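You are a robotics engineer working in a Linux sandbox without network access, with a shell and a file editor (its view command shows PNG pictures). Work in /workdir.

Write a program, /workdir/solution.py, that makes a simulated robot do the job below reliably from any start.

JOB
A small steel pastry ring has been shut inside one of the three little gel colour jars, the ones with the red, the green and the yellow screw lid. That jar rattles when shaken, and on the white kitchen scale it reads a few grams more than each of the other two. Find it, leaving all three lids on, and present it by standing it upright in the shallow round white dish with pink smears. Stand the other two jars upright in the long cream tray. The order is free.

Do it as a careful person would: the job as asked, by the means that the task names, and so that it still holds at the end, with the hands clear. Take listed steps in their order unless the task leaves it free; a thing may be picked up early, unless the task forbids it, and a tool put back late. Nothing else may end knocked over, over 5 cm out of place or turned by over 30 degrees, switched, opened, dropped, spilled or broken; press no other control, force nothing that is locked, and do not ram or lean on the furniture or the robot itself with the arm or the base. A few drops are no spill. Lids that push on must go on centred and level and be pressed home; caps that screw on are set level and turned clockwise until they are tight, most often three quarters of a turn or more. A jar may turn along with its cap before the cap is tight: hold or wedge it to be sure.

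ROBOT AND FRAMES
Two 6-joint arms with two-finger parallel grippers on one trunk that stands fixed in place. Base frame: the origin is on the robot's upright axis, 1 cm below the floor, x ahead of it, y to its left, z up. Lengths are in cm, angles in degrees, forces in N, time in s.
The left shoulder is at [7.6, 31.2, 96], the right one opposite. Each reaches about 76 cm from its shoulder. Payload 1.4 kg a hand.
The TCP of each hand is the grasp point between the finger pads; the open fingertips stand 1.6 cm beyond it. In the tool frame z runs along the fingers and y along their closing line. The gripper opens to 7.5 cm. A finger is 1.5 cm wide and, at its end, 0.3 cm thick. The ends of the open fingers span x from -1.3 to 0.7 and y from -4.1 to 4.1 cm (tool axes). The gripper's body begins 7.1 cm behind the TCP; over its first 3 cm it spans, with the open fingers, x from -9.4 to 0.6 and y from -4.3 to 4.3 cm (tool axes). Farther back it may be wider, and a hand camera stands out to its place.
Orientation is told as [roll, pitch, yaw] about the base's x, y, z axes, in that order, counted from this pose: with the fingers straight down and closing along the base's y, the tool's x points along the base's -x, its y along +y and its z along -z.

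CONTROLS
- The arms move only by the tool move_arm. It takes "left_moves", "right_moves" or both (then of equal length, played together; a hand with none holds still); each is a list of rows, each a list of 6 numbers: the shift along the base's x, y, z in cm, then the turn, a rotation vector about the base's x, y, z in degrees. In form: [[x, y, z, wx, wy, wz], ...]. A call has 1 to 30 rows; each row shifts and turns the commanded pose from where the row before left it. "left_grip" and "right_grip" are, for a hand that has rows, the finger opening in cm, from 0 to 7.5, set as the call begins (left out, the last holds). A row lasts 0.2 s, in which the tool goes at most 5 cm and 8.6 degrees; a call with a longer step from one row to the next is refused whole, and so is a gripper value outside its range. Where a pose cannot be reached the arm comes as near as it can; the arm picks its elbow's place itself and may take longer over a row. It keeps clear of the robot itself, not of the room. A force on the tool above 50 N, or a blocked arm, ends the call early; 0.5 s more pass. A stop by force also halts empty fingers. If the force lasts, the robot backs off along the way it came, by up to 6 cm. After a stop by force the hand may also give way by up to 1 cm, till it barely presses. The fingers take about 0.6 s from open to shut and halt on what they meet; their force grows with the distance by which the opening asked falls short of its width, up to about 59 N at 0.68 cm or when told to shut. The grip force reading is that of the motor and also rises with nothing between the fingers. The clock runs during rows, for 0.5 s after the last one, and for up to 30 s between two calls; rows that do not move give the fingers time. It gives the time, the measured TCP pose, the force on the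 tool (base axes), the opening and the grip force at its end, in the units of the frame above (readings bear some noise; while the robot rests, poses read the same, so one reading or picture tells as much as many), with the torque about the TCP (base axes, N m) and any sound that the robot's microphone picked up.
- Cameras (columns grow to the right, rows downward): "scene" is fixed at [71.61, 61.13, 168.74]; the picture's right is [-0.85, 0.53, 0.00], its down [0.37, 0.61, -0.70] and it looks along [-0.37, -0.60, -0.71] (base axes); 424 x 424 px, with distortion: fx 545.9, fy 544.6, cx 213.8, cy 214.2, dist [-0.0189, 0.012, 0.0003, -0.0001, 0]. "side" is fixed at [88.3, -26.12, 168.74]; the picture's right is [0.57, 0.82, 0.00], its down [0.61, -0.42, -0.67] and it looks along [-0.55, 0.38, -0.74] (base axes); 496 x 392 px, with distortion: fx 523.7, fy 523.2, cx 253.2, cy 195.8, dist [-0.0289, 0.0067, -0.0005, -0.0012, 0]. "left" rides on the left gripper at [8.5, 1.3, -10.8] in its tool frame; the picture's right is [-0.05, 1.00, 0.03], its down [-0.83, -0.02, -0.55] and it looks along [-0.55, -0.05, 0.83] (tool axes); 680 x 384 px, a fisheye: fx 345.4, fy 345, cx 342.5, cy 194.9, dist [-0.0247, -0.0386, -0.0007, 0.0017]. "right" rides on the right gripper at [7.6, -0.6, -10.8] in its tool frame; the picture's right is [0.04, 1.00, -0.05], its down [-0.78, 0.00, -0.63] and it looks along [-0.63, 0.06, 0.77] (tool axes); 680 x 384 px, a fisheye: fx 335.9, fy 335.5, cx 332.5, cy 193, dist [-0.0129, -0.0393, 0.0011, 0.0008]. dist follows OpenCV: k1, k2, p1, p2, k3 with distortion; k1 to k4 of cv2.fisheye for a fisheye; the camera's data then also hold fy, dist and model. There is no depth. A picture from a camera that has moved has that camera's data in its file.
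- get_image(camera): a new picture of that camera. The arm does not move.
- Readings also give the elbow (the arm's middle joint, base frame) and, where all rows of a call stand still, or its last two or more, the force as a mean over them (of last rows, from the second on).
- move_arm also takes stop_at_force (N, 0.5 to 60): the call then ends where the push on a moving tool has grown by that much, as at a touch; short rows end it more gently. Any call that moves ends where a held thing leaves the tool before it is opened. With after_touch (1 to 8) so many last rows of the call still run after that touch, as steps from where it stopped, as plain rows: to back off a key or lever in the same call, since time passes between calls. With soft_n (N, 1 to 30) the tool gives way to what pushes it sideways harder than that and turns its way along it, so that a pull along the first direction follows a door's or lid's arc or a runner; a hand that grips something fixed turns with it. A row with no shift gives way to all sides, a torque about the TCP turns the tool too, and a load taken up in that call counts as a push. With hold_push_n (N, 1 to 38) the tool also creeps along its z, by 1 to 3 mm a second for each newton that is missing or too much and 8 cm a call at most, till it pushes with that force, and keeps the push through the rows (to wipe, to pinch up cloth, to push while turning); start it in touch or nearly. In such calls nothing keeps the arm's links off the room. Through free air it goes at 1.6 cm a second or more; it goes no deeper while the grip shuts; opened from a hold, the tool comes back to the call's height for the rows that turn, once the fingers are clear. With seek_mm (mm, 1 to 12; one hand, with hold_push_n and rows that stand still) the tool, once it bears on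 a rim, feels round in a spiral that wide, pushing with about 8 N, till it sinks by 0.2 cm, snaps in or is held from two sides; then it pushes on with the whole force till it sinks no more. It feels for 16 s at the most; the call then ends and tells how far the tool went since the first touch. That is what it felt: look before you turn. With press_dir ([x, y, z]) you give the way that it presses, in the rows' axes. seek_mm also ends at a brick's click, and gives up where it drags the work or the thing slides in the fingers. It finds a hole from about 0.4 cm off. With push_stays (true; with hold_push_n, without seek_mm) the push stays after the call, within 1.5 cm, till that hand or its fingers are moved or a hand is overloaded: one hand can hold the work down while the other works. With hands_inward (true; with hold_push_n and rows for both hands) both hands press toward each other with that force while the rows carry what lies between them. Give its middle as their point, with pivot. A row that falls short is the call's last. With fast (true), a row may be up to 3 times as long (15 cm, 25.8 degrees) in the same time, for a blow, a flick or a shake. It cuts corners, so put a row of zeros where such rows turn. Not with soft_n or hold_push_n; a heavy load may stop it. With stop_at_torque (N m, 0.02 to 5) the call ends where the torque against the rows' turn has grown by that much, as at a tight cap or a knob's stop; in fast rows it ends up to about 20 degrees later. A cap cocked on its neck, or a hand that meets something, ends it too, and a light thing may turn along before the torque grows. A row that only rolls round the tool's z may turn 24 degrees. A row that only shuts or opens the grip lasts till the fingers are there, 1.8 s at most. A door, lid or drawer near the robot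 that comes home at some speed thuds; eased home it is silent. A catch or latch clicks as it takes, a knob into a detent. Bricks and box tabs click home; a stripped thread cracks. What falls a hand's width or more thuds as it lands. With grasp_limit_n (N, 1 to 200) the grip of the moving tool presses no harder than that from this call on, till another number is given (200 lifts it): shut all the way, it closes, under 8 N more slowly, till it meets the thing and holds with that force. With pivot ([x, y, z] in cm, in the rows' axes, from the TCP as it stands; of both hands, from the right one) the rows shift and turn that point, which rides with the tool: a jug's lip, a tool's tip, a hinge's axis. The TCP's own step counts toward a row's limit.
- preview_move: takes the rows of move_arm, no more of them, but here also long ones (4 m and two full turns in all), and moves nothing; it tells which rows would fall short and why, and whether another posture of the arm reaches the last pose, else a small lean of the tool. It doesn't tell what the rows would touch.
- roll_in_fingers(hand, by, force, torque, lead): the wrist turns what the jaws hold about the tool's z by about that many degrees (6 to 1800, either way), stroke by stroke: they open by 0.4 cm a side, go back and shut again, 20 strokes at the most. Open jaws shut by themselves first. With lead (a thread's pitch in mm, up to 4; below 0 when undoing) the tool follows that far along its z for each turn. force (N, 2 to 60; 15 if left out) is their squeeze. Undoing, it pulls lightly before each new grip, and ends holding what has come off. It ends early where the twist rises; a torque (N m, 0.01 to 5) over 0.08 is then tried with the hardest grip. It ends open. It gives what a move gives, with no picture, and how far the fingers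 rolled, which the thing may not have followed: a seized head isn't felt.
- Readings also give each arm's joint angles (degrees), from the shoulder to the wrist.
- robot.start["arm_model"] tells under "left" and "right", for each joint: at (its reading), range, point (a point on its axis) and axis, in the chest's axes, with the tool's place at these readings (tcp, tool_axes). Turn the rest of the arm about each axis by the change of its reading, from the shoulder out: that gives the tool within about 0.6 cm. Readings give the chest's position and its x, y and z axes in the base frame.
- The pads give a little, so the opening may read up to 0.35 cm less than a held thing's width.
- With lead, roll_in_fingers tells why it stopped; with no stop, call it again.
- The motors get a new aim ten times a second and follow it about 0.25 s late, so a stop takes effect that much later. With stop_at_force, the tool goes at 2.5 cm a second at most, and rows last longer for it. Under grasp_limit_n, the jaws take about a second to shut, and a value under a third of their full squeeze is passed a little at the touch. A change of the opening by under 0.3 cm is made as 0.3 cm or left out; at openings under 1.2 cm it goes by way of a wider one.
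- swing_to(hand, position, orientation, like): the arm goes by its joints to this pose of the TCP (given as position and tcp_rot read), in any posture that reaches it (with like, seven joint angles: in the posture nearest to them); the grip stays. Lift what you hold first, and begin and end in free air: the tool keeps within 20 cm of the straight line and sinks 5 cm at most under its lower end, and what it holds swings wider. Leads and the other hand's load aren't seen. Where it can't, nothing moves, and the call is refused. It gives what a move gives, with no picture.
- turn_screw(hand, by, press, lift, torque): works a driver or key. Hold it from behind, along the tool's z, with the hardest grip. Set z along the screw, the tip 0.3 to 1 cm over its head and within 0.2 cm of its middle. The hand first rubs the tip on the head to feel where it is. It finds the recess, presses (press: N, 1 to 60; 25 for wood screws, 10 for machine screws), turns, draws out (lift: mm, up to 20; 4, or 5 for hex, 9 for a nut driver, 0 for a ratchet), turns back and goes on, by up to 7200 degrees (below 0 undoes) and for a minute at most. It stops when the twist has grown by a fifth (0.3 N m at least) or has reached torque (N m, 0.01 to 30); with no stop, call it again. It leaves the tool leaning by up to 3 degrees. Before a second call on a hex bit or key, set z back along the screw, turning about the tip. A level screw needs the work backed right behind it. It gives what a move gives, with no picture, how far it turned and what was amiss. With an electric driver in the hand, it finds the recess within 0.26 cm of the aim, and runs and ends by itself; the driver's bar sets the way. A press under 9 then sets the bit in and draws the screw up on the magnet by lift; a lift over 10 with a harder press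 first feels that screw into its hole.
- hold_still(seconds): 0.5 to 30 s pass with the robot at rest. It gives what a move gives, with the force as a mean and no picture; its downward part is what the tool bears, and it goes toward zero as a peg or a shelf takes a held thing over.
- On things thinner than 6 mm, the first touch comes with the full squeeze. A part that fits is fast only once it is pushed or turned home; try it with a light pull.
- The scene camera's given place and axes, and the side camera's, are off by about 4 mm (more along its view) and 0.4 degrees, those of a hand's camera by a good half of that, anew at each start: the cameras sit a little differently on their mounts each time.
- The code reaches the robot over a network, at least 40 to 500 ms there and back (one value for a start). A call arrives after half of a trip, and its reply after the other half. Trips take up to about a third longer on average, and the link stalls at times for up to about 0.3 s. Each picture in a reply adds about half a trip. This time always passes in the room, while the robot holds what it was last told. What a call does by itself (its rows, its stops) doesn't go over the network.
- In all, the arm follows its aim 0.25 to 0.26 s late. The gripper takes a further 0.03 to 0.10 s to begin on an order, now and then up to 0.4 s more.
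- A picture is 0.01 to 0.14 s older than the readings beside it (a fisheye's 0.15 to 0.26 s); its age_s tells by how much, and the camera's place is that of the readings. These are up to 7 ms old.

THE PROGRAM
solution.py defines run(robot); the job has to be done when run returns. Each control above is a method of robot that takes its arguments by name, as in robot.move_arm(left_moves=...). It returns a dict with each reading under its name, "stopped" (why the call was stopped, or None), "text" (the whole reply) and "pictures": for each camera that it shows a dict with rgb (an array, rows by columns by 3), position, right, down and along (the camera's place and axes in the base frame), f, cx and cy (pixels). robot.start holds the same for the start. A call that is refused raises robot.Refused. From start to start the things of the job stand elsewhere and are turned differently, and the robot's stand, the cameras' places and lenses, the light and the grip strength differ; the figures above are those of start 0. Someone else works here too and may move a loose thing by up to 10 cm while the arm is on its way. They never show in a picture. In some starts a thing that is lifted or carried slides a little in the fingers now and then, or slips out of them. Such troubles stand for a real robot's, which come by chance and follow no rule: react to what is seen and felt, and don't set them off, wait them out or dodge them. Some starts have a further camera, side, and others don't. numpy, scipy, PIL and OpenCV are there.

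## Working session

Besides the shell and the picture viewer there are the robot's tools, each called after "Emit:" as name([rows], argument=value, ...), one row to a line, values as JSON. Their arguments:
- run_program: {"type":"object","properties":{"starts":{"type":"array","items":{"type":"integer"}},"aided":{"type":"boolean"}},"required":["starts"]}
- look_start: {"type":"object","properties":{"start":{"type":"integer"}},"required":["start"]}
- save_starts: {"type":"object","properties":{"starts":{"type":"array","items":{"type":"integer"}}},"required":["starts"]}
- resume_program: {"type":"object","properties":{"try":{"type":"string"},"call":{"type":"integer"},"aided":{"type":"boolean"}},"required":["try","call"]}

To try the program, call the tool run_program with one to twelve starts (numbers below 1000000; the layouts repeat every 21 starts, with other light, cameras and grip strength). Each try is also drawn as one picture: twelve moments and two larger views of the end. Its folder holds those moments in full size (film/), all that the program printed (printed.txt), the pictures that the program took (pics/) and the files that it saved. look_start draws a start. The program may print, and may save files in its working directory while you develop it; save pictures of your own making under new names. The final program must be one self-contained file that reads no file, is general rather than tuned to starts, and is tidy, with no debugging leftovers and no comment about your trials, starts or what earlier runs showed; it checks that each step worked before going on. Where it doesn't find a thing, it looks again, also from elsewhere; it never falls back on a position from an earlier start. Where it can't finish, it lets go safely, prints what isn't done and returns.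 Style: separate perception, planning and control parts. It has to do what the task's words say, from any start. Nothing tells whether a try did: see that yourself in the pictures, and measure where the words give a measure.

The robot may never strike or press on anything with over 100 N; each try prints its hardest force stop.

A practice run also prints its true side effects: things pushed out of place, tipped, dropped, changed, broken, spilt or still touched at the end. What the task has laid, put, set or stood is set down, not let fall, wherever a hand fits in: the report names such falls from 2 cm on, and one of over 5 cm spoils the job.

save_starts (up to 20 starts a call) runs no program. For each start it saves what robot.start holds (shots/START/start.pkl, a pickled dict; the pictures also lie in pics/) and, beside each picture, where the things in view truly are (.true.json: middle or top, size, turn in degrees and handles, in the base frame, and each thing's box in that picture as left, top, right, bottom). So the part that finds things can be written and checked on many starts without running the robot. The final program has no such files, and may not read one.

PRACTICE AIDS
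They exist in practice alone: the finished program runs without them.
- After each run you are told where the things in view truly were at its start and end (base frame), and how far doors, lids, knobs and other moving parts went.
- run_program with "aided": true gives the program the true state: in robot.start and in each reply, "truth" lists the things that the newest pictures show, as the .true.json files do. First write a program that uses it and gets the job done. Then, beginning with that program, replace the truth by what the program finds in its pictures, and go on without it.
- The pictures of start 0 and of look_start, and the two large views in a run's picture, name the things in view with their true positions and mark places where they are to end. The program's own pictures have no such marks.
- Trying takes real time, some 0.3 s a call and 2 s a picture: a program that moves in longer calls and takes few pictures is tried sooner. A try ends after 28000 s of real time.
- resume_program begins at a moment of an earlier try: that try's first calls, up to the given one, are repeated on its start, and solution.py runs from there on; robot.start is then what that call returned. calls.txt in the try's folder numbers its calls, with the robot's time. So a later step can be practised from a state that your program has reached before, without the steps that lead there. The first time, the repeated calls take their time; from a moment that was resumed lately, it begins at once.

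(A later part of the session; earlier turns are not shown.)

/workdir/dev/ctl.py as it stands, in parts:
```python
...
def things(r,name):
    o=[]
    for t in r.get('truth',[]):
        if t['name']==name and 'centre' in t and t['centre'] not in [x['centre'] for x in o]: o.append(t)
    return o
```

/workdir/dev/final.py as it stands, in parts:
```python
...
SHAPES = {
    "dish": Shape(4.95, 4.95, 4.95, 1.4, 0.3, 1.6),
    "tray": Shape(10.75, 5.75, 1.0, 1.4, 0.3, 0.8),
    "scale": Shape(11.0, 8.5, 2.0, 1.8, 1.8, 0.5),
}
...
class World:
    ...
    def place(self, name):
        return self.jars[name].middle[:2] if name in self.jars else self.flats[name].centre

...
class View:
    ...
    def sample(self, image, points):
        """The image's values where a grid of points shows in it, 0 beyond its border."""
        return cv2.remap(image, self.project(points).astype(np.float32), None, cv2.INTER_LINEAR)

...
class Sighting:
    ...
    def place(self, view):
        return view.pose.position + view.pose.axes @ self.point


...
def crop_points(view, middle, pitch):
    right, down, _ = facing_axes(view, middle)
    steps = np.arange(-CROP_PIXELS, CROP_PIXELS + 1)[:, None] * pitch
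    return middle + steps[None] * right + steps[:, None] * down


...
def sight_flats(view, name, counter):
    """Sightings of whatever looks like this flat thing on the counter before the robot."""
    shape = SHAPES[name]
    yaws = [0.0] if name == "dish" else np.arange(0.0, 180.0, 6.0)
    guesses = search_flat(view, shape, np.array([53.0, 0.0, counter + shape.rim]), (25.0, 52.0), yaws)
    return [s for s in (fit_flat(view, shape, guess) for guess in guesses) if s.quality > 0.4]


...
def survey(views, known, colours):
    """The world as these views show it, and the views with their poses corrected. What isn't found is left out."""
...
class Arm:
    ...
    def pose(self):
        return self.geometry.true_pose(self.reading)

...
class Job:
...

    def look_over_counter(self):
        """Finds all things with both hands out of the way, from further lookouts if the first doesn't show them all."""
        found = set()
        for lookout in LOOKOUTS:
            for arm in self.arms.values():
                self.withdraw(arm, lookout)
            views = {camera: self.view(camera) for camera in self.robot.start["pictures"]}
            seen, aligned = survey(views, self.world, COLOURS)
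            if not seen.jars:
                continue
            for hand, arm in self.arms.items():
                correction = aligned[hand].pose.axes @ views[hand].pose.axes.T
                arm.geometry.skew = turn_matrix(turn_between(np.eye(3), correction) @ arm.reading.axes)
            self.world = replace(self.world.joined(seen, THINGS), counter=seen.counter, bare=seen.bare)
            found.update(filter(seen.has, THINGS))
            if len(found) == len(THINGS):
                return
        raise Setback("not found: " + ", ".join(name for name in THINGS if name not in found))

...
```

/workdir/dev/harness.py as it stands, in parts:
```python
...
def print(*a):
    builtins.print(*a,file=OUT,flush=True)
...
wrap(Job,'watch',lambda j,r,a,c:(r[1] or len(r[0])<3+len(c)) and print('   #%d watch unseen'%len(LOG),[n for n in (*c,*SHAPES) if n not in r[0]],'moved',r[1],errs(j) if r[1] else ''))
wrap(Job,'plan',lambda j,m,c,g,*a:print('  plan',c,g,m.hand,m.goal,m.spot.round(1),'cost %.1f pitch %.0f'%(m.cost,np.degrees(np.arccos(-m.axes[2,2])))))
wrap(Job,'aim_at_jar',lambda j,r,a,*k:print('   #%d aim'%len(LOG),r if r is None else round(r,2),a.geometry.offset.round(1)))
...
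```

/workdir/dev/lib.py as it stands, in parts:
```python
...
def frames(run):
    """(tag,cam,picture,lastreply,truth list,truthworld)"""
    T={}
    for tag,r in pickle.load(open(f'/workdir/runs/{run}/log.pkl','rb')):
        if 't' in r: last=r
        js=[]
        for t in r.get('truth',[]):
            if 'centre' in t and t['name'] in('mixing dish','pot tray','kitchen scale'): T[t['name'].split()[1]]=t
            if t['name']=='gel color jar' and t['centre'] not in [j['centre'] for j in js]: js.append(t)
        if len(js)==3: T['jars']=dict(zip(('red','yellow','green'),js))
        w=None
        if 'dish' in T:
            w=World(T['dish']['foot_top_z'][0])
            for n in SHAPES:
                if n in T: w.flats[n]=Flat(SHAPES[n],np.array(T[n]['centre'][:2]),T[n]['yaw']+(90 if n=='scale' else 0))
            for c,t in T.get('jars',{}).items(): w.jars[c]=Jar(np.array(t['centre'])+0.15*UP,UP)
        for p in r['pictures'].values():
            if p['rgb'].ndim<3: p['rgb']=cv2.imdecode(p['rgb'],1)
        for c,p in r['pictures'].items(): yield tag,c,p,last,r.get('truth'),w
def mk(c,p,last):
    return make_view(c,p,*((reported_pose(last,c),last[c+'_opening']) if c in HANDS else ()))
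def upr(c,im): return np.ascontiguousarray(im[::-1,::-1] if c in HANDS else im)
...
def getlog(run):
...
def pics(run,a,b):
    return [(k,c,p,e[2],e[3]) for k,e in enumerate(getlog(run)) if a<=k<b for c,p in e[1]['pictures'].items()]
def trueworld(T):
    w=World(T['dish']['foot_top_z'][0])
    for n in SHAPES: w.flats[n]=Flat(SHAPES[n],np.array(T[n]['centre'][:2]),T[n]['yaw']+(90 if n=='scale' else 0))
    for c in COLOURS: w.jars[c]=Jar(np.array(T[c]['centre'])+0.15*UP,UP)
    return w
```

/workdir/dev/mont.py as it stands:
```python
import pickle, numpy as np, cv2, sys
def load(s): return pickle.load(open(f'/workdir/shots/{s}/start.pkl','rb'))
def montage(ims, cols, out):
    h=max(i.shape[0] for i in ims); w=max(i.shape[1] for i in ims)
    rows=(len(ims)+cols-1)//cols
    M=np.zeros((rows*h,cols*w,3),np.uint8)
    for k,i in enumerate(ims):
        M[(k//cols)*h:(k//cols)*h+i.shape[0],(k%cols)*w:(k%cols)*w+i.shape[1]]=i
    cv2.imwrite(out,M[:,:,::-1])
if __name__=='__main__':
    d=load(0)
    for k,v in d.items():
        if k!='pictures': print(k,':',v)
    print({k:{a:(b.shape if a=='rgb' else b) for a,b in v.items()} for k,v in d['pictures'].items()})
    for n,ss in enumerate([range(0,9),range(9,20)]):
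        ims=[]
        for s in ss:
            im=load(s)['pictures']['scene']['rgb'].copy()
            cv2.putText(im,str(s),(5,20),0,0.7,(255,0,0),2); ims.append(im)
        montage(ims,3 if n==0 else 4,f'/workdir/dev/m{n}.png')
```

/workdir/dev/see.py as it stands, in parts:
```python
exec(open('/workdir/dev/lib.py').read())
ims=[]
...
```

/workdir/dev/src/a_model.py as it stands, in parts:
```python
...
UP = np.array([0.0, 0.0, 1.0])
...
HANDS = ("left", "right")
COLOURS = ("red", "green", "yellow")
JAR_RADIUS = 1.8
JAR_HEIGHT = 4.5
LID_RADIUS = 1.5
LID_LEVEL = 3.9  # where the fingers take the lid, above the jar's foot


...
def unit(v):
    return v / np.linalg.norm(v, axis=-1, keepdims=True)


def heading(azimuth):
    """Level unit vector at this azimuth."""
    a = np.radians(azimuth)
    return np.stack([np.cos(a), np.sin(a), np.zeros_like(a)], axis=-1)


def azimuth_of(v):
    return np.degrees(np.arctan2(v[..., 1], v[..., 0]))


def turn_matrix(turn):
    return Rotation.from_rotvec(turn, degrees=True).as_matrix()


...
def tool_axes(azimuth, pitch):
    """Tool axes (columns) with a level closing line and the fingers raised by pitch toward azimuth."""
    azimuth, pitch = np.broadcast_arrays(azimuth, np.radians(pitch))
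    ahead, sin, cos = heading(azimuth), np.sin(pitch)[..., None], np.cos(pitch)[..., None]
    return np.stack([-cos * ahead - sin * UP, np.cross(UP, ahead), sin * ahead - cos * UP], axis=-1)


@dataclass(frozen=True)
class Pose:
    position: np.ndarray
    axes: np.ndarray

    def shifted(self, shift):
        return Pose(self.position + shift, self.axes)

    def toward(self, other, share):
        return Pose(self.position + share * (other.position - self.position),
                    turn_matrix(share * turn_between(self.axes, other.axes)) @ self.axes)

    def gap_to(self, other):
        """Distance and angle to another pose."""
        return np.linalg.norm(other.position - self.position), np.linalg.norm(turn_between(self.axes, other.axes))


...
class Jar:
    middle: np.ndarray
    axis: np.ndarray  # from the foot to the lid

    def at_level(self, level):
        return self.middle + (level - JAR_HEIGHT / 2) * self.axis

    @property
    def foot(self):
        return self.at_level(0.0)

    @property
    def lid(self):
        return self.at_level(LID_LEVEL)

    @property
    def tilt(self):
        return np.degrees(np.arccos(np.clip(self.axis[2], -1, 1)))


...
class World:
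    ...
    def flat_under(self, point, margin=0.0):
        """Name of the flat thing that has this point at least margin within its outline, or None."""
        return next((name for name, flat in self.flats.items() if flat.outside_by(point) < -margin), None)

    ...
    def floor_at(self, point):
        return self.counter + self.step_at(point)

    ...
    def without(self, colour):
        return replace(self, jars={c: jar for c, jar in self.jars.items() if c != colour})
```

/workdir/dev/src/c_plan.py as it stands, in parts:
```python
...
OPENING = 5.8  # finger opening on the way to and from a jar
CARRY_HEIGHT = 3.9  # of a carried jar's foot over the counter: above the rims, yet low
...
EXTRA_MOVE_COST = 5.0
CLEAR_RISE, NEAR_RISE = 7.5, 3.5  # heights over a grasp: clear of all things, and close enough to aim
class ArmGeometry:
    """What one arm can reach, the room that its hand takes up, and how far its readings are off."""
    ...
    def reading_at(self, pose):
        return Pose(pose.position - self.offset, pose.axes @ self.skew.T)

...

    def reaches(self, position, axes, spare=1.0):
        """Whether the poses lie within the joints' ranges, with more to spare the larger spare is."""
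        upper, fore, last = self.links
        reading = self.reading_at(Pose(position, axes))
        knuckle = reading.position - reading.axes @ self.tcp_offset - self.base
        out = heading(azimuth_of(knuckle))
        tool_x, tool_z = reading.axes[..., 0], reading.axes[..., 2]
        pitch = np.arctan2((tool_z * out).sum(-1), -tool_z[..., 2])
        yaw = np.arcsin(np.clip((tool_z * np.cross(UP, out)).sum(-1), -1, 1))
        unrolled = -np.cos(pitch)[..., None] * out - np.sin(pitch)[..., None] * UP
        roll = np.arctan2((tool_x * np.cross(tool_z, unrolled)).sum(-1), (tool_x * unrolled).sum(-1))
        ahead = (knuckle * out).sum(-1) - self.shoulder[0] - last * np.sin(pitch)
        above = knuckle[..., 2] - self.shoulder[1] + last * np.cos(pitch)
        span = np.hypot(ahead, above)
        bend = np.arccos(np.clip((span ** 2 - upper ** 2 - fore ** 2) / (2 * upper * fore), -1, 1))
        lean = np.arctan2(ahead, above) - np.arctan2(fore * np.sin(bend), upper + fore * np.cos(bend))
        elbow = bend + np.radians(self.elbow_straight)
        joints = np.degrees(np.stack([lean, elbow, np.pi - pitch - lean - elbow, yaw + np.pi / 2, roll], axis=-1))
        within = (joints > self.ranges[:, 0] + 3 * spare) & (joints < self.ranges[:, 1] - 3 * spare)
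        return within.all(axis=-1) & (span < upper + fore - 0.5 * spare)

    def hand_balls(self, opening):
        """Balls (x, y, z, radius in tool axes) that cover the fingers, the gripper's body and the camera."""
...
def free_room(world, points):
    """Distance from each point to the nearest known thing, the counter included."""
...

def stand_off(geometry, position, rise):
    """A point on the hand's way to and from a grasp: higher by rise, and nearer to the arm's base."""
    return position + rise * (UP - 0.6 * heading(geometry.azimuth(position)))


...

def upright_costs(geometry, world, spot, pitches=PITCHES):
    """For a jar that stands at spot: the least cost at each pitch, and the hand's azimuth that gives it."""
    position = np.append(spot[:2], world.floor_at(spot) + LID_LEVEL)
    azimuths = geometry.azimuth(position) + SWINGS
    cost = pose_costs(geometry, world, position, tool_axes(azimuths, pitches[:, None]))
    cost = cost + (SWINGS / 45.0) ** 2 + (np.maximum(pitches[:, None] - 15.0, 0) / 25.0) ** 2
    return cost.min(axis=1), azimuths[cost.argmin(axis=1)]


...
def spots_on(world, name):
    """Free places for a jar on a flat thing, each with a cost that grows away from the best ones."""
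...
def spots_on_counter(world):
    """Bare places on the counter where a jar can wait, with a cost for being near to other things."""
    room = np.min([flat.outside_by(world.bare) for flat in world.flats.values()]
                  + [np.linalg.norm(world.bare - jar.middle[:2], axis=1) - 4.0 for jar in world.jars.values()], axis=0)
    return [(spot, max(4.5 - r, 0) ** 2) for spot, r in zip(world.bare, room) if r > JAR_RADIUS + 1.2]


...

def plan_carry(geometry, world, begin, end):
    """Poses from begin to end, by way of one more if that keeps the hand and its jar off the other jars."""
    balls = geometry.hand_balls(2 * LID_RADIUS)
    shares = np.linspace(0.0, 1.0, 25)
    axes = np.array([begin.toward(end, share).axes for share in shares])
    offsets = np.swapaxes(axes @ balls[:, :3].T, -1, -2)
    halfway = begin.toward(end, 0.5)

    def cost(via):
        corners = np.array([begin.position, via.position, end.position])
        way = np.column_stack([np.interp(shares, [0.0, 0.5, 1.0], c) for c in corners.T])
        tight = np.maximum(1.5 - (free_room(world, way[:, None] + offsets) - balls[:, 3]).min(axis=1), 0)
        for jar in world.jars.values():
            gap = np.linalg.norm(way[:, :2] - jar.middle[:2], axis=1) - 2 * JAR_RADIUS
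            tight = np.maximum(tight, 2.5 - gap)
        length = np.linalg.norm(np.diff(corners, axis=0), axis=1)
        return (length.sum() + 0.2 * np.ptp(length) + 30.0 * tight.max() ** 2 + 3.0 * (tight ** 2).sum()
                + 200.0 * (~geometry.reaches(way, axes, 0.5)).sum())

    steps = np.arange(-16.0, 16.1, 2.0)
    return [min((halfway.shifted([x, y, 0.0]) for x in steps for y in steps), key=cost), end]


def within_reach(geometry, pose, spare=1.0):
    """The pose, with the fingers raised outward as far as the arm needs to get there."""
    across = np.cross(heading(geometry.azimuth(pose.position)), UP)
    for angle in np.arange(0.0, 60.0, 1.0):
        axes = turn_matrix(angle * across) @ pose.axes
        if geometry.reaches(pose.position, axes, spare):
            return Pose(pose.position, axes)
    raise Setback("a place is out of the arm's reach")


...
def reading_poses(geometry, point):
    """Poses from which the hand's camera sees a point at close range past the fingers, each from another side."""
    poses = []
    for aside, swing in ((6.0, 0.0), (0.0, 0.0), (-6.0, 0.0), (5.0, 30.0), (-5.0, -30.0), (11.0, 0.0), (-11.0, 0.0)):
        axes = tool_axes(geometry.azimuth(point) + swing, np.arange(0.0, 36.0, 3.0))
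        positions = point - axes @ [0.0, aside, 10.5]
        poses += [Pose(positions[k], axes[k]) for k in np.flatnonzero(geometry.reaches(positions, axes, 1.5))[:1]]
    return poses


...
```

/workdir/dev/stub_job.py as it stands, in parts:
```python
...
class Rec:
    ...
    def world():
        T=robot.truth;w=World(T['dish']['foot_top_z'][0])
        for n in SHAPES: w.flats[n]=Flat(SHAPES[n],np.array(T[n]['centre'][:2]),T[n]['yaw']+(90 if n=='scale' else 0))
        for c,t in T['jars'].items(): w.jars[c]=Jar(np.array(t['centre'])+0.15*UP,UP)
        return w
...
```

View /workdir/dev/m0.png

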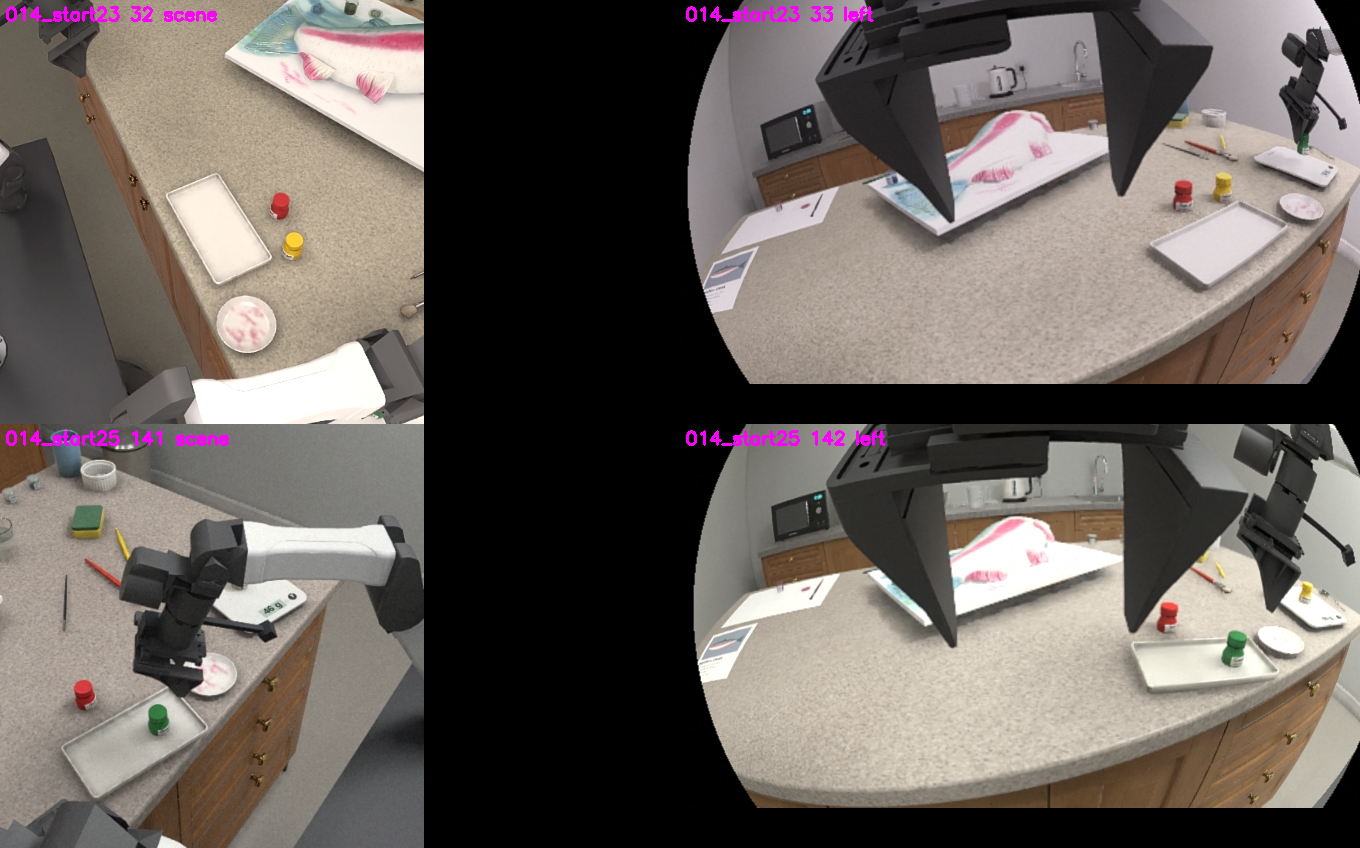

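```bash
cd /workdir/dev; cat > a1.py <<'E'
exec(open('lib.py').read())
for run,a,b in (('014_start23',32,34),('014_start23',42,44),('014_start29',32,34),('014_start26',197,199)):
    P=pics(run,a,b);T=P[0][4];w=trueworld(T)
    print(run,{n:w.place(n) for n in SHAPES})
    for k,c,p,last,T in P:
        v=mk(c,p,last)
        for n in SHAPES:
            print('  ',c,n,[(s.place(v).round(1).tolist(),round(s.quality,2)) for s in sight_flats(v,n,w.counter)])
for run,c,t0,t1 in (('014_start28','red',286,296),('014_start34','yellow',103,112),('014_start31','yellow',35,41)):
    print(run)
    for k,(tag,r,last,T) in enumerate(getlog(run)):
        if 't' in r and 'right_opening' in r and t0<r['t']<t1: print(k,r['t'],tag[-12:],r['right_position'],r['right_tcp_rot'],r['right_opening'],r['right_gripper_force'],T[c]['centre'],T[c]['tilt'],T[c]['yaw'])
print(load(0)['arm_model']['right']['range'])
E
python3 a1.py
```

```text
014_start23 {'dish': array([ 38.6, -13. ]), 'tray': array([41.3,  6.4]), 'scale': array([ 51. , -32.8])}
   scene dish [([38.0, -12.8, 91.2], np.float64(0.99))]
   scene tray [([40.4, 6.6, 91.2], np.float64(0.99)), ([43.0, -27.6, 90.4], np.float64(0.49))]
   scene scale [([38.0, 6.9, 90.3], np.float64(0.57)), ([42.2, -30.4, 91.0], np.float64(0.45))]
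   left dish [([36.8, -13.4, 90.9], np.float64(0.99))]
   left tray [([40.7, 5.6, 90.0], np.float64(0.9)), ([74.2, 42.9, 91.1], np.float64(0.45))]
   left scale [([37.0, 5.7, 91.0], np.float64(0.59)), ([48.6, -33.7, 91.1], np.float64(0.98))]
014_start23 {'dish': array([ 38.6, -13. ]), 'tray': array([41.3,  6.4]), 'scale': array([ 51. , -32.8])}
   scene dish [([38.0, -12.8, 91.2], np.float64(0.99))]
   scene tray [([40.4, 6.6, 91.2], np.float64(0.99)), ([41.6, -26.3, 90.5], np.float64(0.44))]
   scene scale [([38.0, 6.9, 90.3], np.float64(0.56)), ([41.0, -29.2, 90.9], np.float64(0.45))]
   left dish [([36.9, -13.6, 90.8], np.float64(0.99))]
   left tray [([40.7, 5.6, 90.0], np.float64(0.9)), ([74.3, 42.5, 91.1], np.float64(0.53))]
   left scale [([37.2, 5.5, 90.9], np.float64(0.58)), ([48.5, -33.6, 91.1], np.float64(0.94))]
014_start29 {'dish': array([ 40.2, -11.9]), 'tray': array([40.1,  7.6]), 'scale': array([ 42.4, -33.9])}
   scene dish [([40.9, -12.7, 92.7], np.float64(1.0))]
   scene tray [([39.5, 8.5, 90.2], np.float64(0.67))]
   scene scale [([37.5, 7.3, 92.0], np.float64(0.6)), ([46.6, -37.7, 92.7], np.float64(0.46))]
   left dish [([40.8, -10.6, 92.3], np.float64(0.98))]
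   left tray [([42.3, 6.6, 90.1], np.float64(0.92)), ([42.5, -26.9, 93.5], np.float64(0.69))]
   left scale [([39.7, 7.4, 91.6], np.float64(0.69)), ([42.9, -31.0, 92.8], np.float64(0.83))]
014_start26 {'dish': array([46.3,  0.2]), 'tray': array([43.4, 17.6]), 'scale': array([ 50.9, -23.7])}
   scene dish [([46.3, 0.0, 92.3], np.float64(0.99))]
   scene tray [([50.7, -21.0, 92.7], np.float64(0.76)), ([36.6, 12.2, 92.1], np.float64(0.49))]
   scene scale [([50.4, -23.9, 92.0], np.float64(0.81))]
   right dish [([45.0, -0.4, 92.4], np.float64(0.97)), ([40.7, 25.7, 91.7], np.float64(0.52))]
   right tray [([41.7, 16.2, 92.6], np.float64(0.91))]
   right scale [([50.2, -23.5, 92.3], np.float64(0.88)), ([39.7, 17.0, 92.1], np.float64(0.49))]
014_start28
242 286.6 ift_jar/pick [53.76, 0.32, 94.31] [-4.1, -38.6, 34.1] 2.94 29.0 [53.9, -0.3, 91.3] 1 -108.0
243 288.4 ift_jar/pick [53.33, 0.3, 98.36] [-4.1, -38.5, 34.3] 2.94 29.6 [53.6, -0.5, 95.3] 1 -108.0
248 292.8 r/bring_over [54.44, -3.92, 97.54] [-3.8, -37.3, 29.7] 3.04 0.0 [54.6, -5.6, 92.1] 23 -113.0
249 294.1 ter/withdraw [54.45, -3.92, 97.51] [-3.8, -37.3, 29.5] 5.77 0.1 [54.8, -8.8, 90.8] 94 175.0
250 295.5 ter/withdraw [52.07, -4.91, 100.87] [-3.6, -36.0, 29.7] 5.77 0.0 [54.8, -8.8, 90.8] 94 175.0
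014_start34
102 104.5 ift_jar/pick [54.04, 1.39, 96.98] [0.9, -36.0, 33.9] 2.94 25.7 [53.4, 1.8, 95.1] 1 -78.0
106 107.0 r/bring_over [54.18, -2.95, 96.35] [1.0, -34.8, 29.6] 2.94 26.5 [53.4, -2.5, 94.5] 2 -82.0
107 108.2 r/bring_over [54.5, -7.56, 96.78] [1.0, -34.6, 24.7] 2.94 26.7 [53.8, -7.2, 95.0] 2 -87.0
108 109.3 r/bring_over [54.83, -11.95, 97.19] [0.9, -34.4, 20.0] 3.0 0.0 [54.1, -11.5, 95.5] 2 -92.0
109 110.3 ter/withdraw [54.75, -11.99, 97.21] [0.7, -34.8, 20.0] 5.81 0.2 [57.5, -12.7, 91.2] 78 -107.0
110 111.3 ter/withdraw [53.22, -12.54, 99.3] [0.8, -33.8, 20.2] 5.81 0.2 [56.8, -12.4, 90.8] 94 -111.0
014_start31
22 35.7 ift_jar/pick [57.79, -12.3, 93.31] [-3.8, -33.0, 23.3] 2.86 26.9 [56.9, -12.8, 91.1] 0 -85.0
23 38.8 ift_jar/pick [57.66, -12.44, 97.06] [-3.9, -33.3, 23.3] 0.0 35.4 [57.2, -12.7, 91.1] 0 -89.0
24 40.4 ter/withdraw [57.67, -12.44, 97.08] [-3.9, -33.3, 23.3] 5.78 0.1 [57.2, -12.7, 91.1] 0 -89.0
[[-148.0, 173.0], [-88.0, 118.0], [0.0, 0.0], [2.0, 175.0], [-88.0, 88.0], [2.0, 178.0], [-118.0, 118.0]]
```

```bash
cd /workdir/dev; cp -r src src_v1; python3 - <<'E'
import re
s=open('src/c_plan.py').read()
old=s[s.index("def stand_off("):s.index("def upright_costs(")]
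new='''def stand_off(geometry, grasp, rise):
    """A pose on the hand's way to and from a grasp: higher by rise, and nearer to the arm's base along the jaws."""
    inward, closing = -0.6 * heading(geometry.azimuth(grasp.position)), grasp.axes[..., 1]
    return grasp.shifted(rise * (UP + inward - closing * (closing * inward).sum(axis=-1, keepdims=True)))


def hand_room(geometry, world, poses, opening):
    """The least room around the hand in each pose. The fingertips are aimed by sight, so theirs counts threefold."""
    balls = geometry.hand_balls(opening)
    centres = poses.position[..., None, :] + np.swapaxes(poses.axes @ balls[:, :3].T, -1, -2)
    return ((free_room(world, centres) - balls[:, 3]) * np.where(balls[:, 2] > 1.0, 3.0, 1.0)).min(axis=-1)


def pose_costs(geometry, world, poses):
    """How awkward it is to take or leave a jar with the hand in each of these poses."""
    poses = Pose(np.broadcast_to(poses.position, poses.axes.shape[:-1]), poses.axes)
    costs, possible = np.full(poses.axes.shape[:-2], np.inf), geometry.reaches(poses, 0.8)
    way = [stand_off(geometry, poses[possible], rise) for rise in (0.0, NEAR_RISE / 2, NEAR_RISE)]
    room = np.min([hand_room(geometry, world, pose, OPENING) for pose in way], axis=0)
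    reached = [np.all([geometry.reaches(pose, spare) for pose in (way[0], way[-1], way[0].shifted(CARRY_HEIGHT * UP))], axis=0)
               for spare in (0.8, 1.6, 2.6)]
    cost = 12.0 * np.maximum(1.3 - room, 0) ** 2 + 2.0 * ~reached[1] + 0.7 * ~reached[2]
    costs[possible] = np.where(reached[0] & (room > 0.15), cost, np.inf)
    return costs


'''
s=s.replace(old,new)
s=s.replace("def reaches(self, position, axes, spare=1.0):","def reaches(self, poses, spare=1.0):").replace("reading = self.reading_at(Pose(position, axes))","reading = self.reading_at(poses)")
s=s.replace("cost = pose_costs(geometry, world, position, tool_axes(azimuths, pitches[:, None]))","cost = pose_costs(geometry, world, Pose(position, tool_axes(azimuths, pitches[:, None])))")
old=s[s.index("def plan_carry("):s.index("def within_reach(")]
new='''def carry_costs(geometry, world, begin, vias, end):
    """For each point to go by: the length of the way, and much more where it is tight or out of reach."""
    shares = np.linspace(0.0, 1.0, 25)
    weights = [np.interp(shares, [0.0, 0.5, 1.0], corner)[:, None] for corner in np.eye(3)]
    points = weights[0] * begin.position + weights[1] * vias[:, None] + weights[2] * end.position
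    way = Pose(points, np.array([begin.toward(end, share).axes for share in shares]))
    tight = np.maximum(1.5 - hand_room(geometry, world, way, 2 * LID_RADIUS), 0)
    for jar in world.jars.values():
        tight = np.maximum(tight, 2.5 + 2 * JAR_RADIUS - np.linalg.norm(points[..., :2] - jar.middle[:2], axis=-1))
    first, second = np.linalg.norm(vias - begin.position, axis=1), np.linalg.norm(end.position - vias, axis=1)
    return (first + second + 0.2 * np.abs(first - second) + 30.0 * tight.max(axis=1) ** 2 + 3.0 * (tight ** 2).sum(axis=1)
            + 200.0 * (~geometry.reaches(way, 0.5)).sum(axis=1))


def plan_carry(geometry, world, begin, end):
    """The cost and the poses of a way from begin to end that keeps the hand and its jar off the other things."""
    halfway, steps = begin.toward(end, 0.5), np.arange(-16.0, 16.1, 2.0)
    vias = halfway.position + np.array([[x, y, 0.0] for x in steps for y in steps])
    costs = carry_costs(geometry, world, begin, vias, end)
    return costs.min(), [Pose(vias[costs.argmin()], halfway.axes), end]


# ---- A jar that has fallen over ----

HOLDS = np.arange(-144.0, 145.0, 6.0)  # pitches of the fingers against the jar's axis
MOST_LEAN = 18.0  # a jar that is let go with this lean still rocks onto its foot


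@dataclass(frozen=True)
class Turnover:
    """One hand takes a fallen jar and leaves it as placed: standing, or lying better for the next grasp."""
    cost: float
    hand: str
    grasp: Pose
    release: Pose
    placed: Jar


def holding_poses(geometry, world, jar, rolls):
    """For each of the holds on a jar that lies or stands so: the least cost and the pose, rolled about the jar's axis."""
    azimuth = azimuth_of(jar.axis)
    axes = turn_matrix(jar.tilt * heading(azimuth + 90.0)) @ tool_axes(azimuth + rolls, HOLDS[:, None])
    levels = np.where(np.abs(HOLDS) < 80.0, LID_LEVEL, BODY_LEVEL)
    poses = Pose(jar.at_level(levels[:, None, None]) - 0.5 * axes[..., 2], axes)
    costs = pose_costs(geometry, world, poses) + (axes[..., 2, 1] / 0.2) ** 2
    best = np.arange(len(HOLDS)), costs.argmin(axis=1)
    return costs[best], poses[best]


def lifted(world, pose, jar):
    """The pose of a hand that holds this jar, raised until the jar's lowest point is at the carrying height."""
    return pose.shifted((world.counter + CARRY_HEIGHT - jar.lowest) * UP)


def plan_turnover(geometries, world, colour):
    """The next step in standing a fallen jar up again; None if no hand gets at it."""
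    others, fallen = world.without(colour), world.jars[colour]
    spots = spots_on(others, "tray") + spots_on(others, "scale")[4:5]
    for spot, cost in sorted(spots_on_counter(others), key=lambda option: option[1]):
        if all(np.linalg.norm(spot - taken) > 3.5 for taken, _ in spots):
            spots.append((spot, cost))

    def placements(axes, height, rolls):
        for spot, spot_cost in spots:
            cost = 0.5 * spot_cost + np.linalg.norm(spot - fallen.middle[:2]) / 15.0
            for jar in (Jar(np.append(spot, world.floor_at(spot) + height), axis) for axis in axes):
                yield jar, cost, {hand: holding_poses(geometries[hand], others, jar, rolls) for hand in HANDS}

    leans = HOLDS[:, None] - HOLDS
    lean_costs = np.where(np.abs(leans) <= MOST_LEAN, (leans / 10.0) ** 2, np.inf)
    ends = []
    for jar, cost, holds in placements([UP], JAR_HEIGHT / 2, np.arange(0.0, 360.0, 15.0)):
        for hand, (costs, poses) in holds.items():
            ends.append((hand, cost + (lean_costs + costs).min(axis=1), poses[(lean_costs + costs).argmin(axis=1)], jar))
    to_stand = {hand: np.min([end[1] for end in ends if end[0] == hand], axis=0) for hand in HANDS}
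    for jar, cost, holds in placements(heading(np.arange(0.0, 360.0, 20.0)), JAR_RADIUS - 0.1, np.array([0.0, 180.0])):
        cost += EXTRA_MOVE_COST + min((holds[hand][0] + to_stand[hand]).min() for hand in HANDS)
        ends += [(hand, cost + costs, poses, jar) for hand, (costs, poses) in holds.items()]

    options = []
    for askew in (0.0, -12.0, 12.0, -24.0, 24.0):
        jar = Jar(fallen.middle, turn_matrix(askew * UP) @ fallen.axis)
        grasps = {hand: holding_poses(geometries[hand], others, jar, np.arange(0.0, 360.0, 10.0)) for hand in HANDS}
        for hand, costs, poses, placed in ends:
            total = grasps[hand][0] + costs + (askew / 10.0) ** 2
            k = total.argmin()
            options.append(Turnover(total[k], hand, grasps[hand][1][k], poses[k], placed))

    def cost_with_way(option):
        way_cost, _ = plan_carry(geometries[option.hand], others, lifted(world, option.grasp, fallen),
                                 lifted(world, option.release, option.placed))
        return option.cost + 0.1 * way_cost

    options = sorted((option for option in options if np.isfinite(option.cost)), key=lambda option: option.cost)
    return min(options[:12], key=cost_with_way, default=None)


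# ---- Where to look from ----

'''
s=s.replace(old,new)
s=s.replace("if geometry.reaches(pose.position, axes, spare):","if geometry.reaches(Pose(pose.position, axes), spare):")
s=s.replace("geometry.reaches(positions, axes, 1.5)","geometry.reaches(Pose(positions, axes), 1.5)")
open('src/c_plan.py','w').write(s)
s=open('src/a_model.py').read()
s=s.replace('''LID_LEVEL = 3.9  # where the fingers take the lid, above the jar's foot
''','''LID_LEVEL, BODY_LEVEL = 3.9, 1.0  # where the fingers can take a jar, above its foot
''')
s=s.replace('''class Pose:
    position: np.ndarray
    axes: np.ndarray
''','''class Pose:
    """One pose, or an array of them."""
    position: np.ndarray
    axes: np.ndarray

    def __getitem__(self, index):
        return Pose(self.position[index], self.axes[index])
''')
s=s.replace('''    @property
    def tilt(self):''','''    @property
    def lowest(self):
        lean = np.linalg.norm(self.axis[:2])
        return min(self.foot[2] - JAR_RADIUS * lean, self.at_level(JAR_HEIGHT)[2] - LID_RADIUS * lean)

    @property
    def tilt(self):''')
open('src/a_model.py','w').write(s)
E
cat > tp.py <<'E'
exec(open('lib.py').read())
rng=np.random.default_rng(int(sys.argv[1]))
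import os
if not os.path.exists('worlds.pkl'):
    W=[]
    for d in sorted(glob.glob('/workdir/runs/014_*')):
        run=os.path.basename(d);L=getlog(run)
        P=[p for p in pics(run,1,11) if L[p[0]][0].endswith('look_over_counter')]
        w,_=survey({c:mk(c,p,last) for k,c,p,last,T in P},World(),COLOURS)[:2]
        st=dict(L[0][1]);st['pictures']={c:{k:v for k,v in p.items() if k!='rgb'} for c,p in st['pictures'].items()}
        W.append((run,st,w))
    pickle.dump(W,open('worlds.pkl','wb'))
W=pickle.load(open('worlds.pkl','rb'))
def desc(g,p): 
    az=azimuth_of(np.cross(p.axes[:,1],UP));return 'sw %4.0f p %3.0f yz %.2f'%((az-g.azimuth(p.position)+180)%360-180,np.degrees(np.arctan2(p.axes[:,2]@heading(az),-p.axes[2,2])),p.axes[2,1])
for run,st,w in W:
    G={h:ArmGeometry(st,h) for h in HANDS}
    for n in range(int(sys.argv[2])):
        while 1:
            c=rng.choice(COLOURS);a,b=[(w.place(c),w.place('scale')),(w.place('scale'),w.place('tray')),(w.place('scale'),w.place('dish'))][rng.choice([0,0,0,1,2])]
            p=a+(b-a)*rng.random()**1.5+rng.normal(0,2.5,2);ax=heading(rng.random()*360)
            j=Jar(np.append(p,w.floor_at(p)+1.7),unit(ax-0.07*UP))
            if free_room(w.without(c),np.array([j.at_level(1),j.at_level(3.5)])).min()>1.5: break
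        w2=replace(w,jars={**w.jars,c:j});t=time.time();o=plan_turnover(G,w2,c)
        print(run[-2:],p.round(),w.flat_under(p),'az %4.0f'%azimuth_of(ax),'%.1fs'%(time.time()-t),end=' ')
        if o is None: print('NONE');continue
        g=G[o.hand];wc,_=plan_carry(g,w.without(c),lifted(w,o.grasp,j),lifted(w,o.release,o.placed))
        print('cost %.1f'%o.cost,o.hand[0],desc(g,o.grasp),'->',desc(g,o.release),'UP' if o.placed.tilt<1 else 'lie',o.placed.middle[:2].round(),w.flat_under(o.placed.middle),'way %.0f'%wc)
E
python3 tp.py 1 4
```

```text
21 [ 54. -21.] scale az  112 2.2s cost 6.0 r sw  -57 p  46 yz 0.00 -> sw  122 p -48 yz 0.00 UP [ 53. -20.] scale way 2
21 [ 55. -15.] scale az   10 2.2s cost 11.0 r sw   -8 p  38 yz -0.00 -> sw   49 p  42 yz -0.00 lie [40. 14.] tray way 31
21 [53. 16.] None az   94 2.3s cost 0.3 l sw  -72 p  46 yz 0.00 -> sw  107 p -48 yz 0.00 UP [50. 16.] None way 5
21 [ 54. -11.] scale az  -14 2.3s cost 10.5 r sw  -36 p  38 yz -0.00 -> sw   49 p  42 yz -0.00 lie [40. 14.] tray way 27
22 [ 43. -11.] None az  -11 1.5s NONE
22 [ 49. -11.] None az -139 2.6s cost 0.7 r sw   17 p  46 yz 0.00 -> sw  112 p -42 yz 0.00 UP [ 46. -13.] None way 3
22 [ 45. -35.] scale az   22 2.2s cost 9.2 r sw   30 p   8 yz -0.00 -> sw  103 p  12 yz -0.00 lie [ 44. -17.] None way 17
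22 [40.  8.] None az  -58 2.5s cost 2.0 r sw   64 p  46 yz 0.00 -> sw  117 p -42 yz 0.00 UP [40.  7.] None way 3
23 [ 52. -19.] None az  -65 2.3s cost 9.4 r sw  -67 p  20 yz -0.00 -> sw  -97 p  24 yz 0.00 lie [ 42. -21.] None way 10
23 [ 53. -28.] scale az  170 2.3s cost 0.5 r sw  -13 p  46 yz 0.00 -> sw  108 p -48 yz 0.00 UP [ 51. -33.] scale way 5
23 [ 54. -12.] None az  -59 2.3s cost 9.6 r sw  -69 p  44 yz -0.00 -> sw   59 p  48 yz -0.00 lie [41.  2.] tray way 17
23 [52. -4.] None az  -13 2.2s cost 7.2 r sw  -44 p  32 yz 0.00 -> sw   59 p  36 yz -0.00 lie [41.  2.] tray way 10
25 [ 55. -14.] None az -148 2.2s cost 1.0 r sw   15 p  46 yz 0.00 -> sw  118 p -42 yz 0.00 UP [ 52. -17.] None way 3
25 [ 54. -23.] None az  -41 2.1s cost 16.7 r sw  -75 p  38 yz -0.00 -> sw   41 p  42 yz -0.00 lie [44.  2.] tray way 25
25 [ 52. -34.] scale az  -61 2.0s cost 11.1 r sw  -58 p  20 yz 0.00 -> sw   89 p  24 yz -0.00 lie [ 46. -21.] None way 11
25 [ 52. -32.] scale az   94 2.1s cost 1.8 r sw  -74 p  46 yz 0.00 -> sw  110 p -48 yz 0.00 UP [ 52. -35.] scale way 5
26 [56. 14.] None az  -99 2.1s cost 15.3 l sw  -58 p  38 yz 0.00 -> sw  -55 p  42 yz 0.00 lie [43. 11.] tray way 12
26 [ 50. -13.] None az  -68 2.1s cost 10.8 l sw  -25 p  44 yz 0.00 -> sw  -37 p  48 yz 0.00 lie [ 47. -10.] None way 4
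26 [56. -3.] None az -109 2.1s cost 1.8 r sw   44 p  40 yz 0.00 -> sw -117 p -42 yz 0.00 UP [53. -6.] None way 9
26 [ 48. -25.] scale az  161 2.2s cost 0.3 r sw  -26 p  46 yz 0.00 -> sw  112 p -48 yz 0.00 UP [ 50. -24.] scale way 5
28 [58.  4.] None az  113 2.4s cost 7.9 l sw  -17 p  40 yz 0.00 -> sw  115 p -48 yz 0.00 UP [48. 10.] tray way 10
28 [ 62. -16.] scale az  -75 2.4s cost 22.5 r sw   68 p  52 yz -0.17 -> sw  115 p -42 yz 0.00 UP [ 54. -12.] None way 10
28 [53. -9.] None az -180 2.3s cost 0.7 r sw  -25 p  46 yz 0.00 -> sw  115 p -42 yz 0.00 UP [ 54. -12.] None way 5
28 [ 57. -17.] scale az   54 2.3s cost 11.0 r sw   41 p  38 yz -0.00 -> sw   37 p  42 yz -0.00 lie [48. 10.] tray way 29
29 [ 40. -31.] scale az   45 2.4s cost 8.7 r sw   48 p   2 yz -0.00 -> sw  -95 p   6 yz 0.00 lie [ 42. -34.] scale way 3
29 [ 41. -27.] scale az  -57 2.4s cost 8.5 r sw  -64 p   2 yz 0.00 -> sw  -97 p   6 yz 0.00 lie [ 42. -20.] None way 7
29 [ 43. -31.] scale az -172 2.4s cost 0.3 r sw   10 p  46 yz -0.00 -> sw  111 p -48 yz 0.00 UP [ 42. -34.] scale way 4
29 [ 50. -16.] None az   -4 2.3s cost 9.5 r sw  -22 p  14 yz 0.00 -> sw  -97 p  18 yz 0.00 lie [ 42. -20.] None way 7
30 [49.  2.] None az  103 1.6s NONE
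30 [ 45. -19.] None az    6 2.5s cost 29.2 r sw  -36 p  44 yz 0.17 -> sw   65 p  48 yz -0.00 lie [40. -5.] None way 13
30 [ 43. -31.] scale az -142 2.5s cost 0.3 r sw   41 p  46 yz 0.00 -> sw  109 p -48 yz 0.00 UP [ 43. -33.] scale way 3
30 [ 50. -25.] scale az  -50 2.3s cost 7.7 r sw  -57 p  14 yz 0.00 -> sw  -98 p  18 yz 0.00 lie [ 43. -33.] scale way 9
31 [ 52. -29.] scale az -169 2.2s cost 0.3 r sw    9 p  46 yz -0.00 -> sw  119 p -48 yz 0.00 UP [ 54. -30.] scale way 5
31 [ 53. -30.] scale az -155 2.1s cost 0.2 r sw   26 p  46 yz 0.00 -> sw  119 p -48 yz 0.00 UP [ 54. -30.] scale way 4
31 [ 54. -27.] scale az   52 2.1s cost 9.5 r sw   50 p  26 yz -0.00 -> sw   81 p  30 yz -0.00 lie [ 49. -14.] None way 14
31 [ 53. -25.] scale az   63 2.1s cost 9.1 r sw   58 p  26 yz 0.00 -> sw   81 p  30 yz -0.00 lie [ 49. -14.] None way 11
32 [ 50. -23.] scale az   56 2.1s cost 9.7 r sw   49 p  38 yz -0.00 -> sw   37 p  42 yz -0.00 lie [47. 10.] tray way 33
32 [56. -6.] None az  149 2.0s cost 1.5 r sw  -58 p  46 yz -0.00 -> sw  113 p -42 yz 0.00 UP [ 54. -10.] None way 11
32 [ 53. -22.] scale az  -63 2.0s cost 11.1 r sw  -61 p  38 yz 0.00 -> sw   37 p  42 yz -0.00 lie [47. 10.] tray way 30
32 [ 56. -16.] scale az  168 2.1s cost 1.3 r sw  -29 p  52 yz 0.00 -> sw  114 p -42 yz 0.00 UP [ 52. -12.] None way 5
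33 [54.  4.] None az  -69 2.4s cost 17.6 l sw  -41 p  44 yz -0.17 -> sw  -85 p  48 yz 0.00 lie [44. 32.] tray way 29
33 [57. 20.] None az  -19 2.4s cost 9.0 l sw   -8 p  20 yz 0.00 -> sw  102 p  24 yz -0.00 lie [44. 30.] tray way 14
33 [ 51. -12.] scale az  139 2.4s cost 0.5 r sw  -65 p  46 yz 0.00 -> sw  119 p -48 yz 0.00 UP [ 56. -16.] scale way 8
33 [ 56. -19.] scale az   21 2.4s cost 12.7 r sw    9 p  38 yz -0.00 -> sw   37 p  42 yz -0.00 lie [49. 10.] None way 29
34 [ 53. -29.] scale az   98 2.4s cost 3.6 r sw  -74 p  58 yz -0.00 -> sw -122 p -36 yz 0.00 UP [ 55. -15.] None way 13
34 [ 54. -21.] scale az  -63 2.5s cost 8.5 r sw  -63 p  26 yz -0.00 -> sw   84 p  30 yz -0.00 lie [ 47. -17.] None way 6
34 [ 55. -30.] scale az   64 2.4s cost 8.3 r sw   66 p  32 yz 0.00 -> sw   84 p  36 yz -0.00 lie [ 47. -17.] None way 15
34 [ 58. -31.] scale az -172 2.6s cost 0.3 r sw    9 p  46 yz 0.00 -> sw  118 p -48 yz 0.00 UP [ 55. -29.] scale way 4
```

```bash
cd /workdir/dev; grep -n survey ../runs/014_start28/out.txt | sed -n 8,10p;  grep -n survey ../runs/014_start34/out.txt | sed -n 5,7p; cat > crop.py <<'E'
exec(open('/workdir/dev/lib.py').read())
ims=[]
for a in sys.argv[2:]:
    run,i,j,col=a.split(':')
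    for k,c,p,last,T in pics(run,int(i),int(j)):
        v=mk(c,p,last);im=v.sample(p['rgb'],crop_points(v,np.array(T[col]['centre']),0.13))
        im=cv2.resize(upr(c,im),None,fx=2,fy=2);cv2.putText(im,f'{k} {c}',(5,15),0,0.5,(255,0,255),1);ims.append(im)
montage(ims,int(sys.argv[1]),'/workdir/dev/m0.png')
E
python3 crop.py 6 014_start28:250:263:red 014_start34:110:126:yellow
```

```text
59:265.1 #228 survey dz 0.1 common [0.  0.1] rel [0.1 0.  0.1 0.1 0.1 0.1] tilts [] bare 30
69:298.7 #256 survey dz 0.1 common [0.1 0. ] rel [0.4 0.  0.1 0.  0.3 0.1] tilts [(0, 94)] bare 19
75:315.3 #269 survey dz 0.1 common [0.1 0.1] rel [0.5 0.  0.1 0.  0.3 0.1] tilts [(0, 94)] bare 19
37:119.4 #120 survey dz -0.6 common [-0.2 -0.2] rel [ 0.1  0.1 22.3  0.   0.4  0.2] tilts [(0, 94)] bare 130
44:136.7 #137 survey dz -0.5 common [-0.2 -0.1] rel [ 0.   0.1 22.2  0.   0.4  0.2] tilts [(0, 94)] bare 132
52:177.1 #174 survey dz -0.6 common [-0.2 -0.2] rel [ 0.1  0.1 22.2  0.   0.4  0.2] tilts [(0, 94)] bare 128
```

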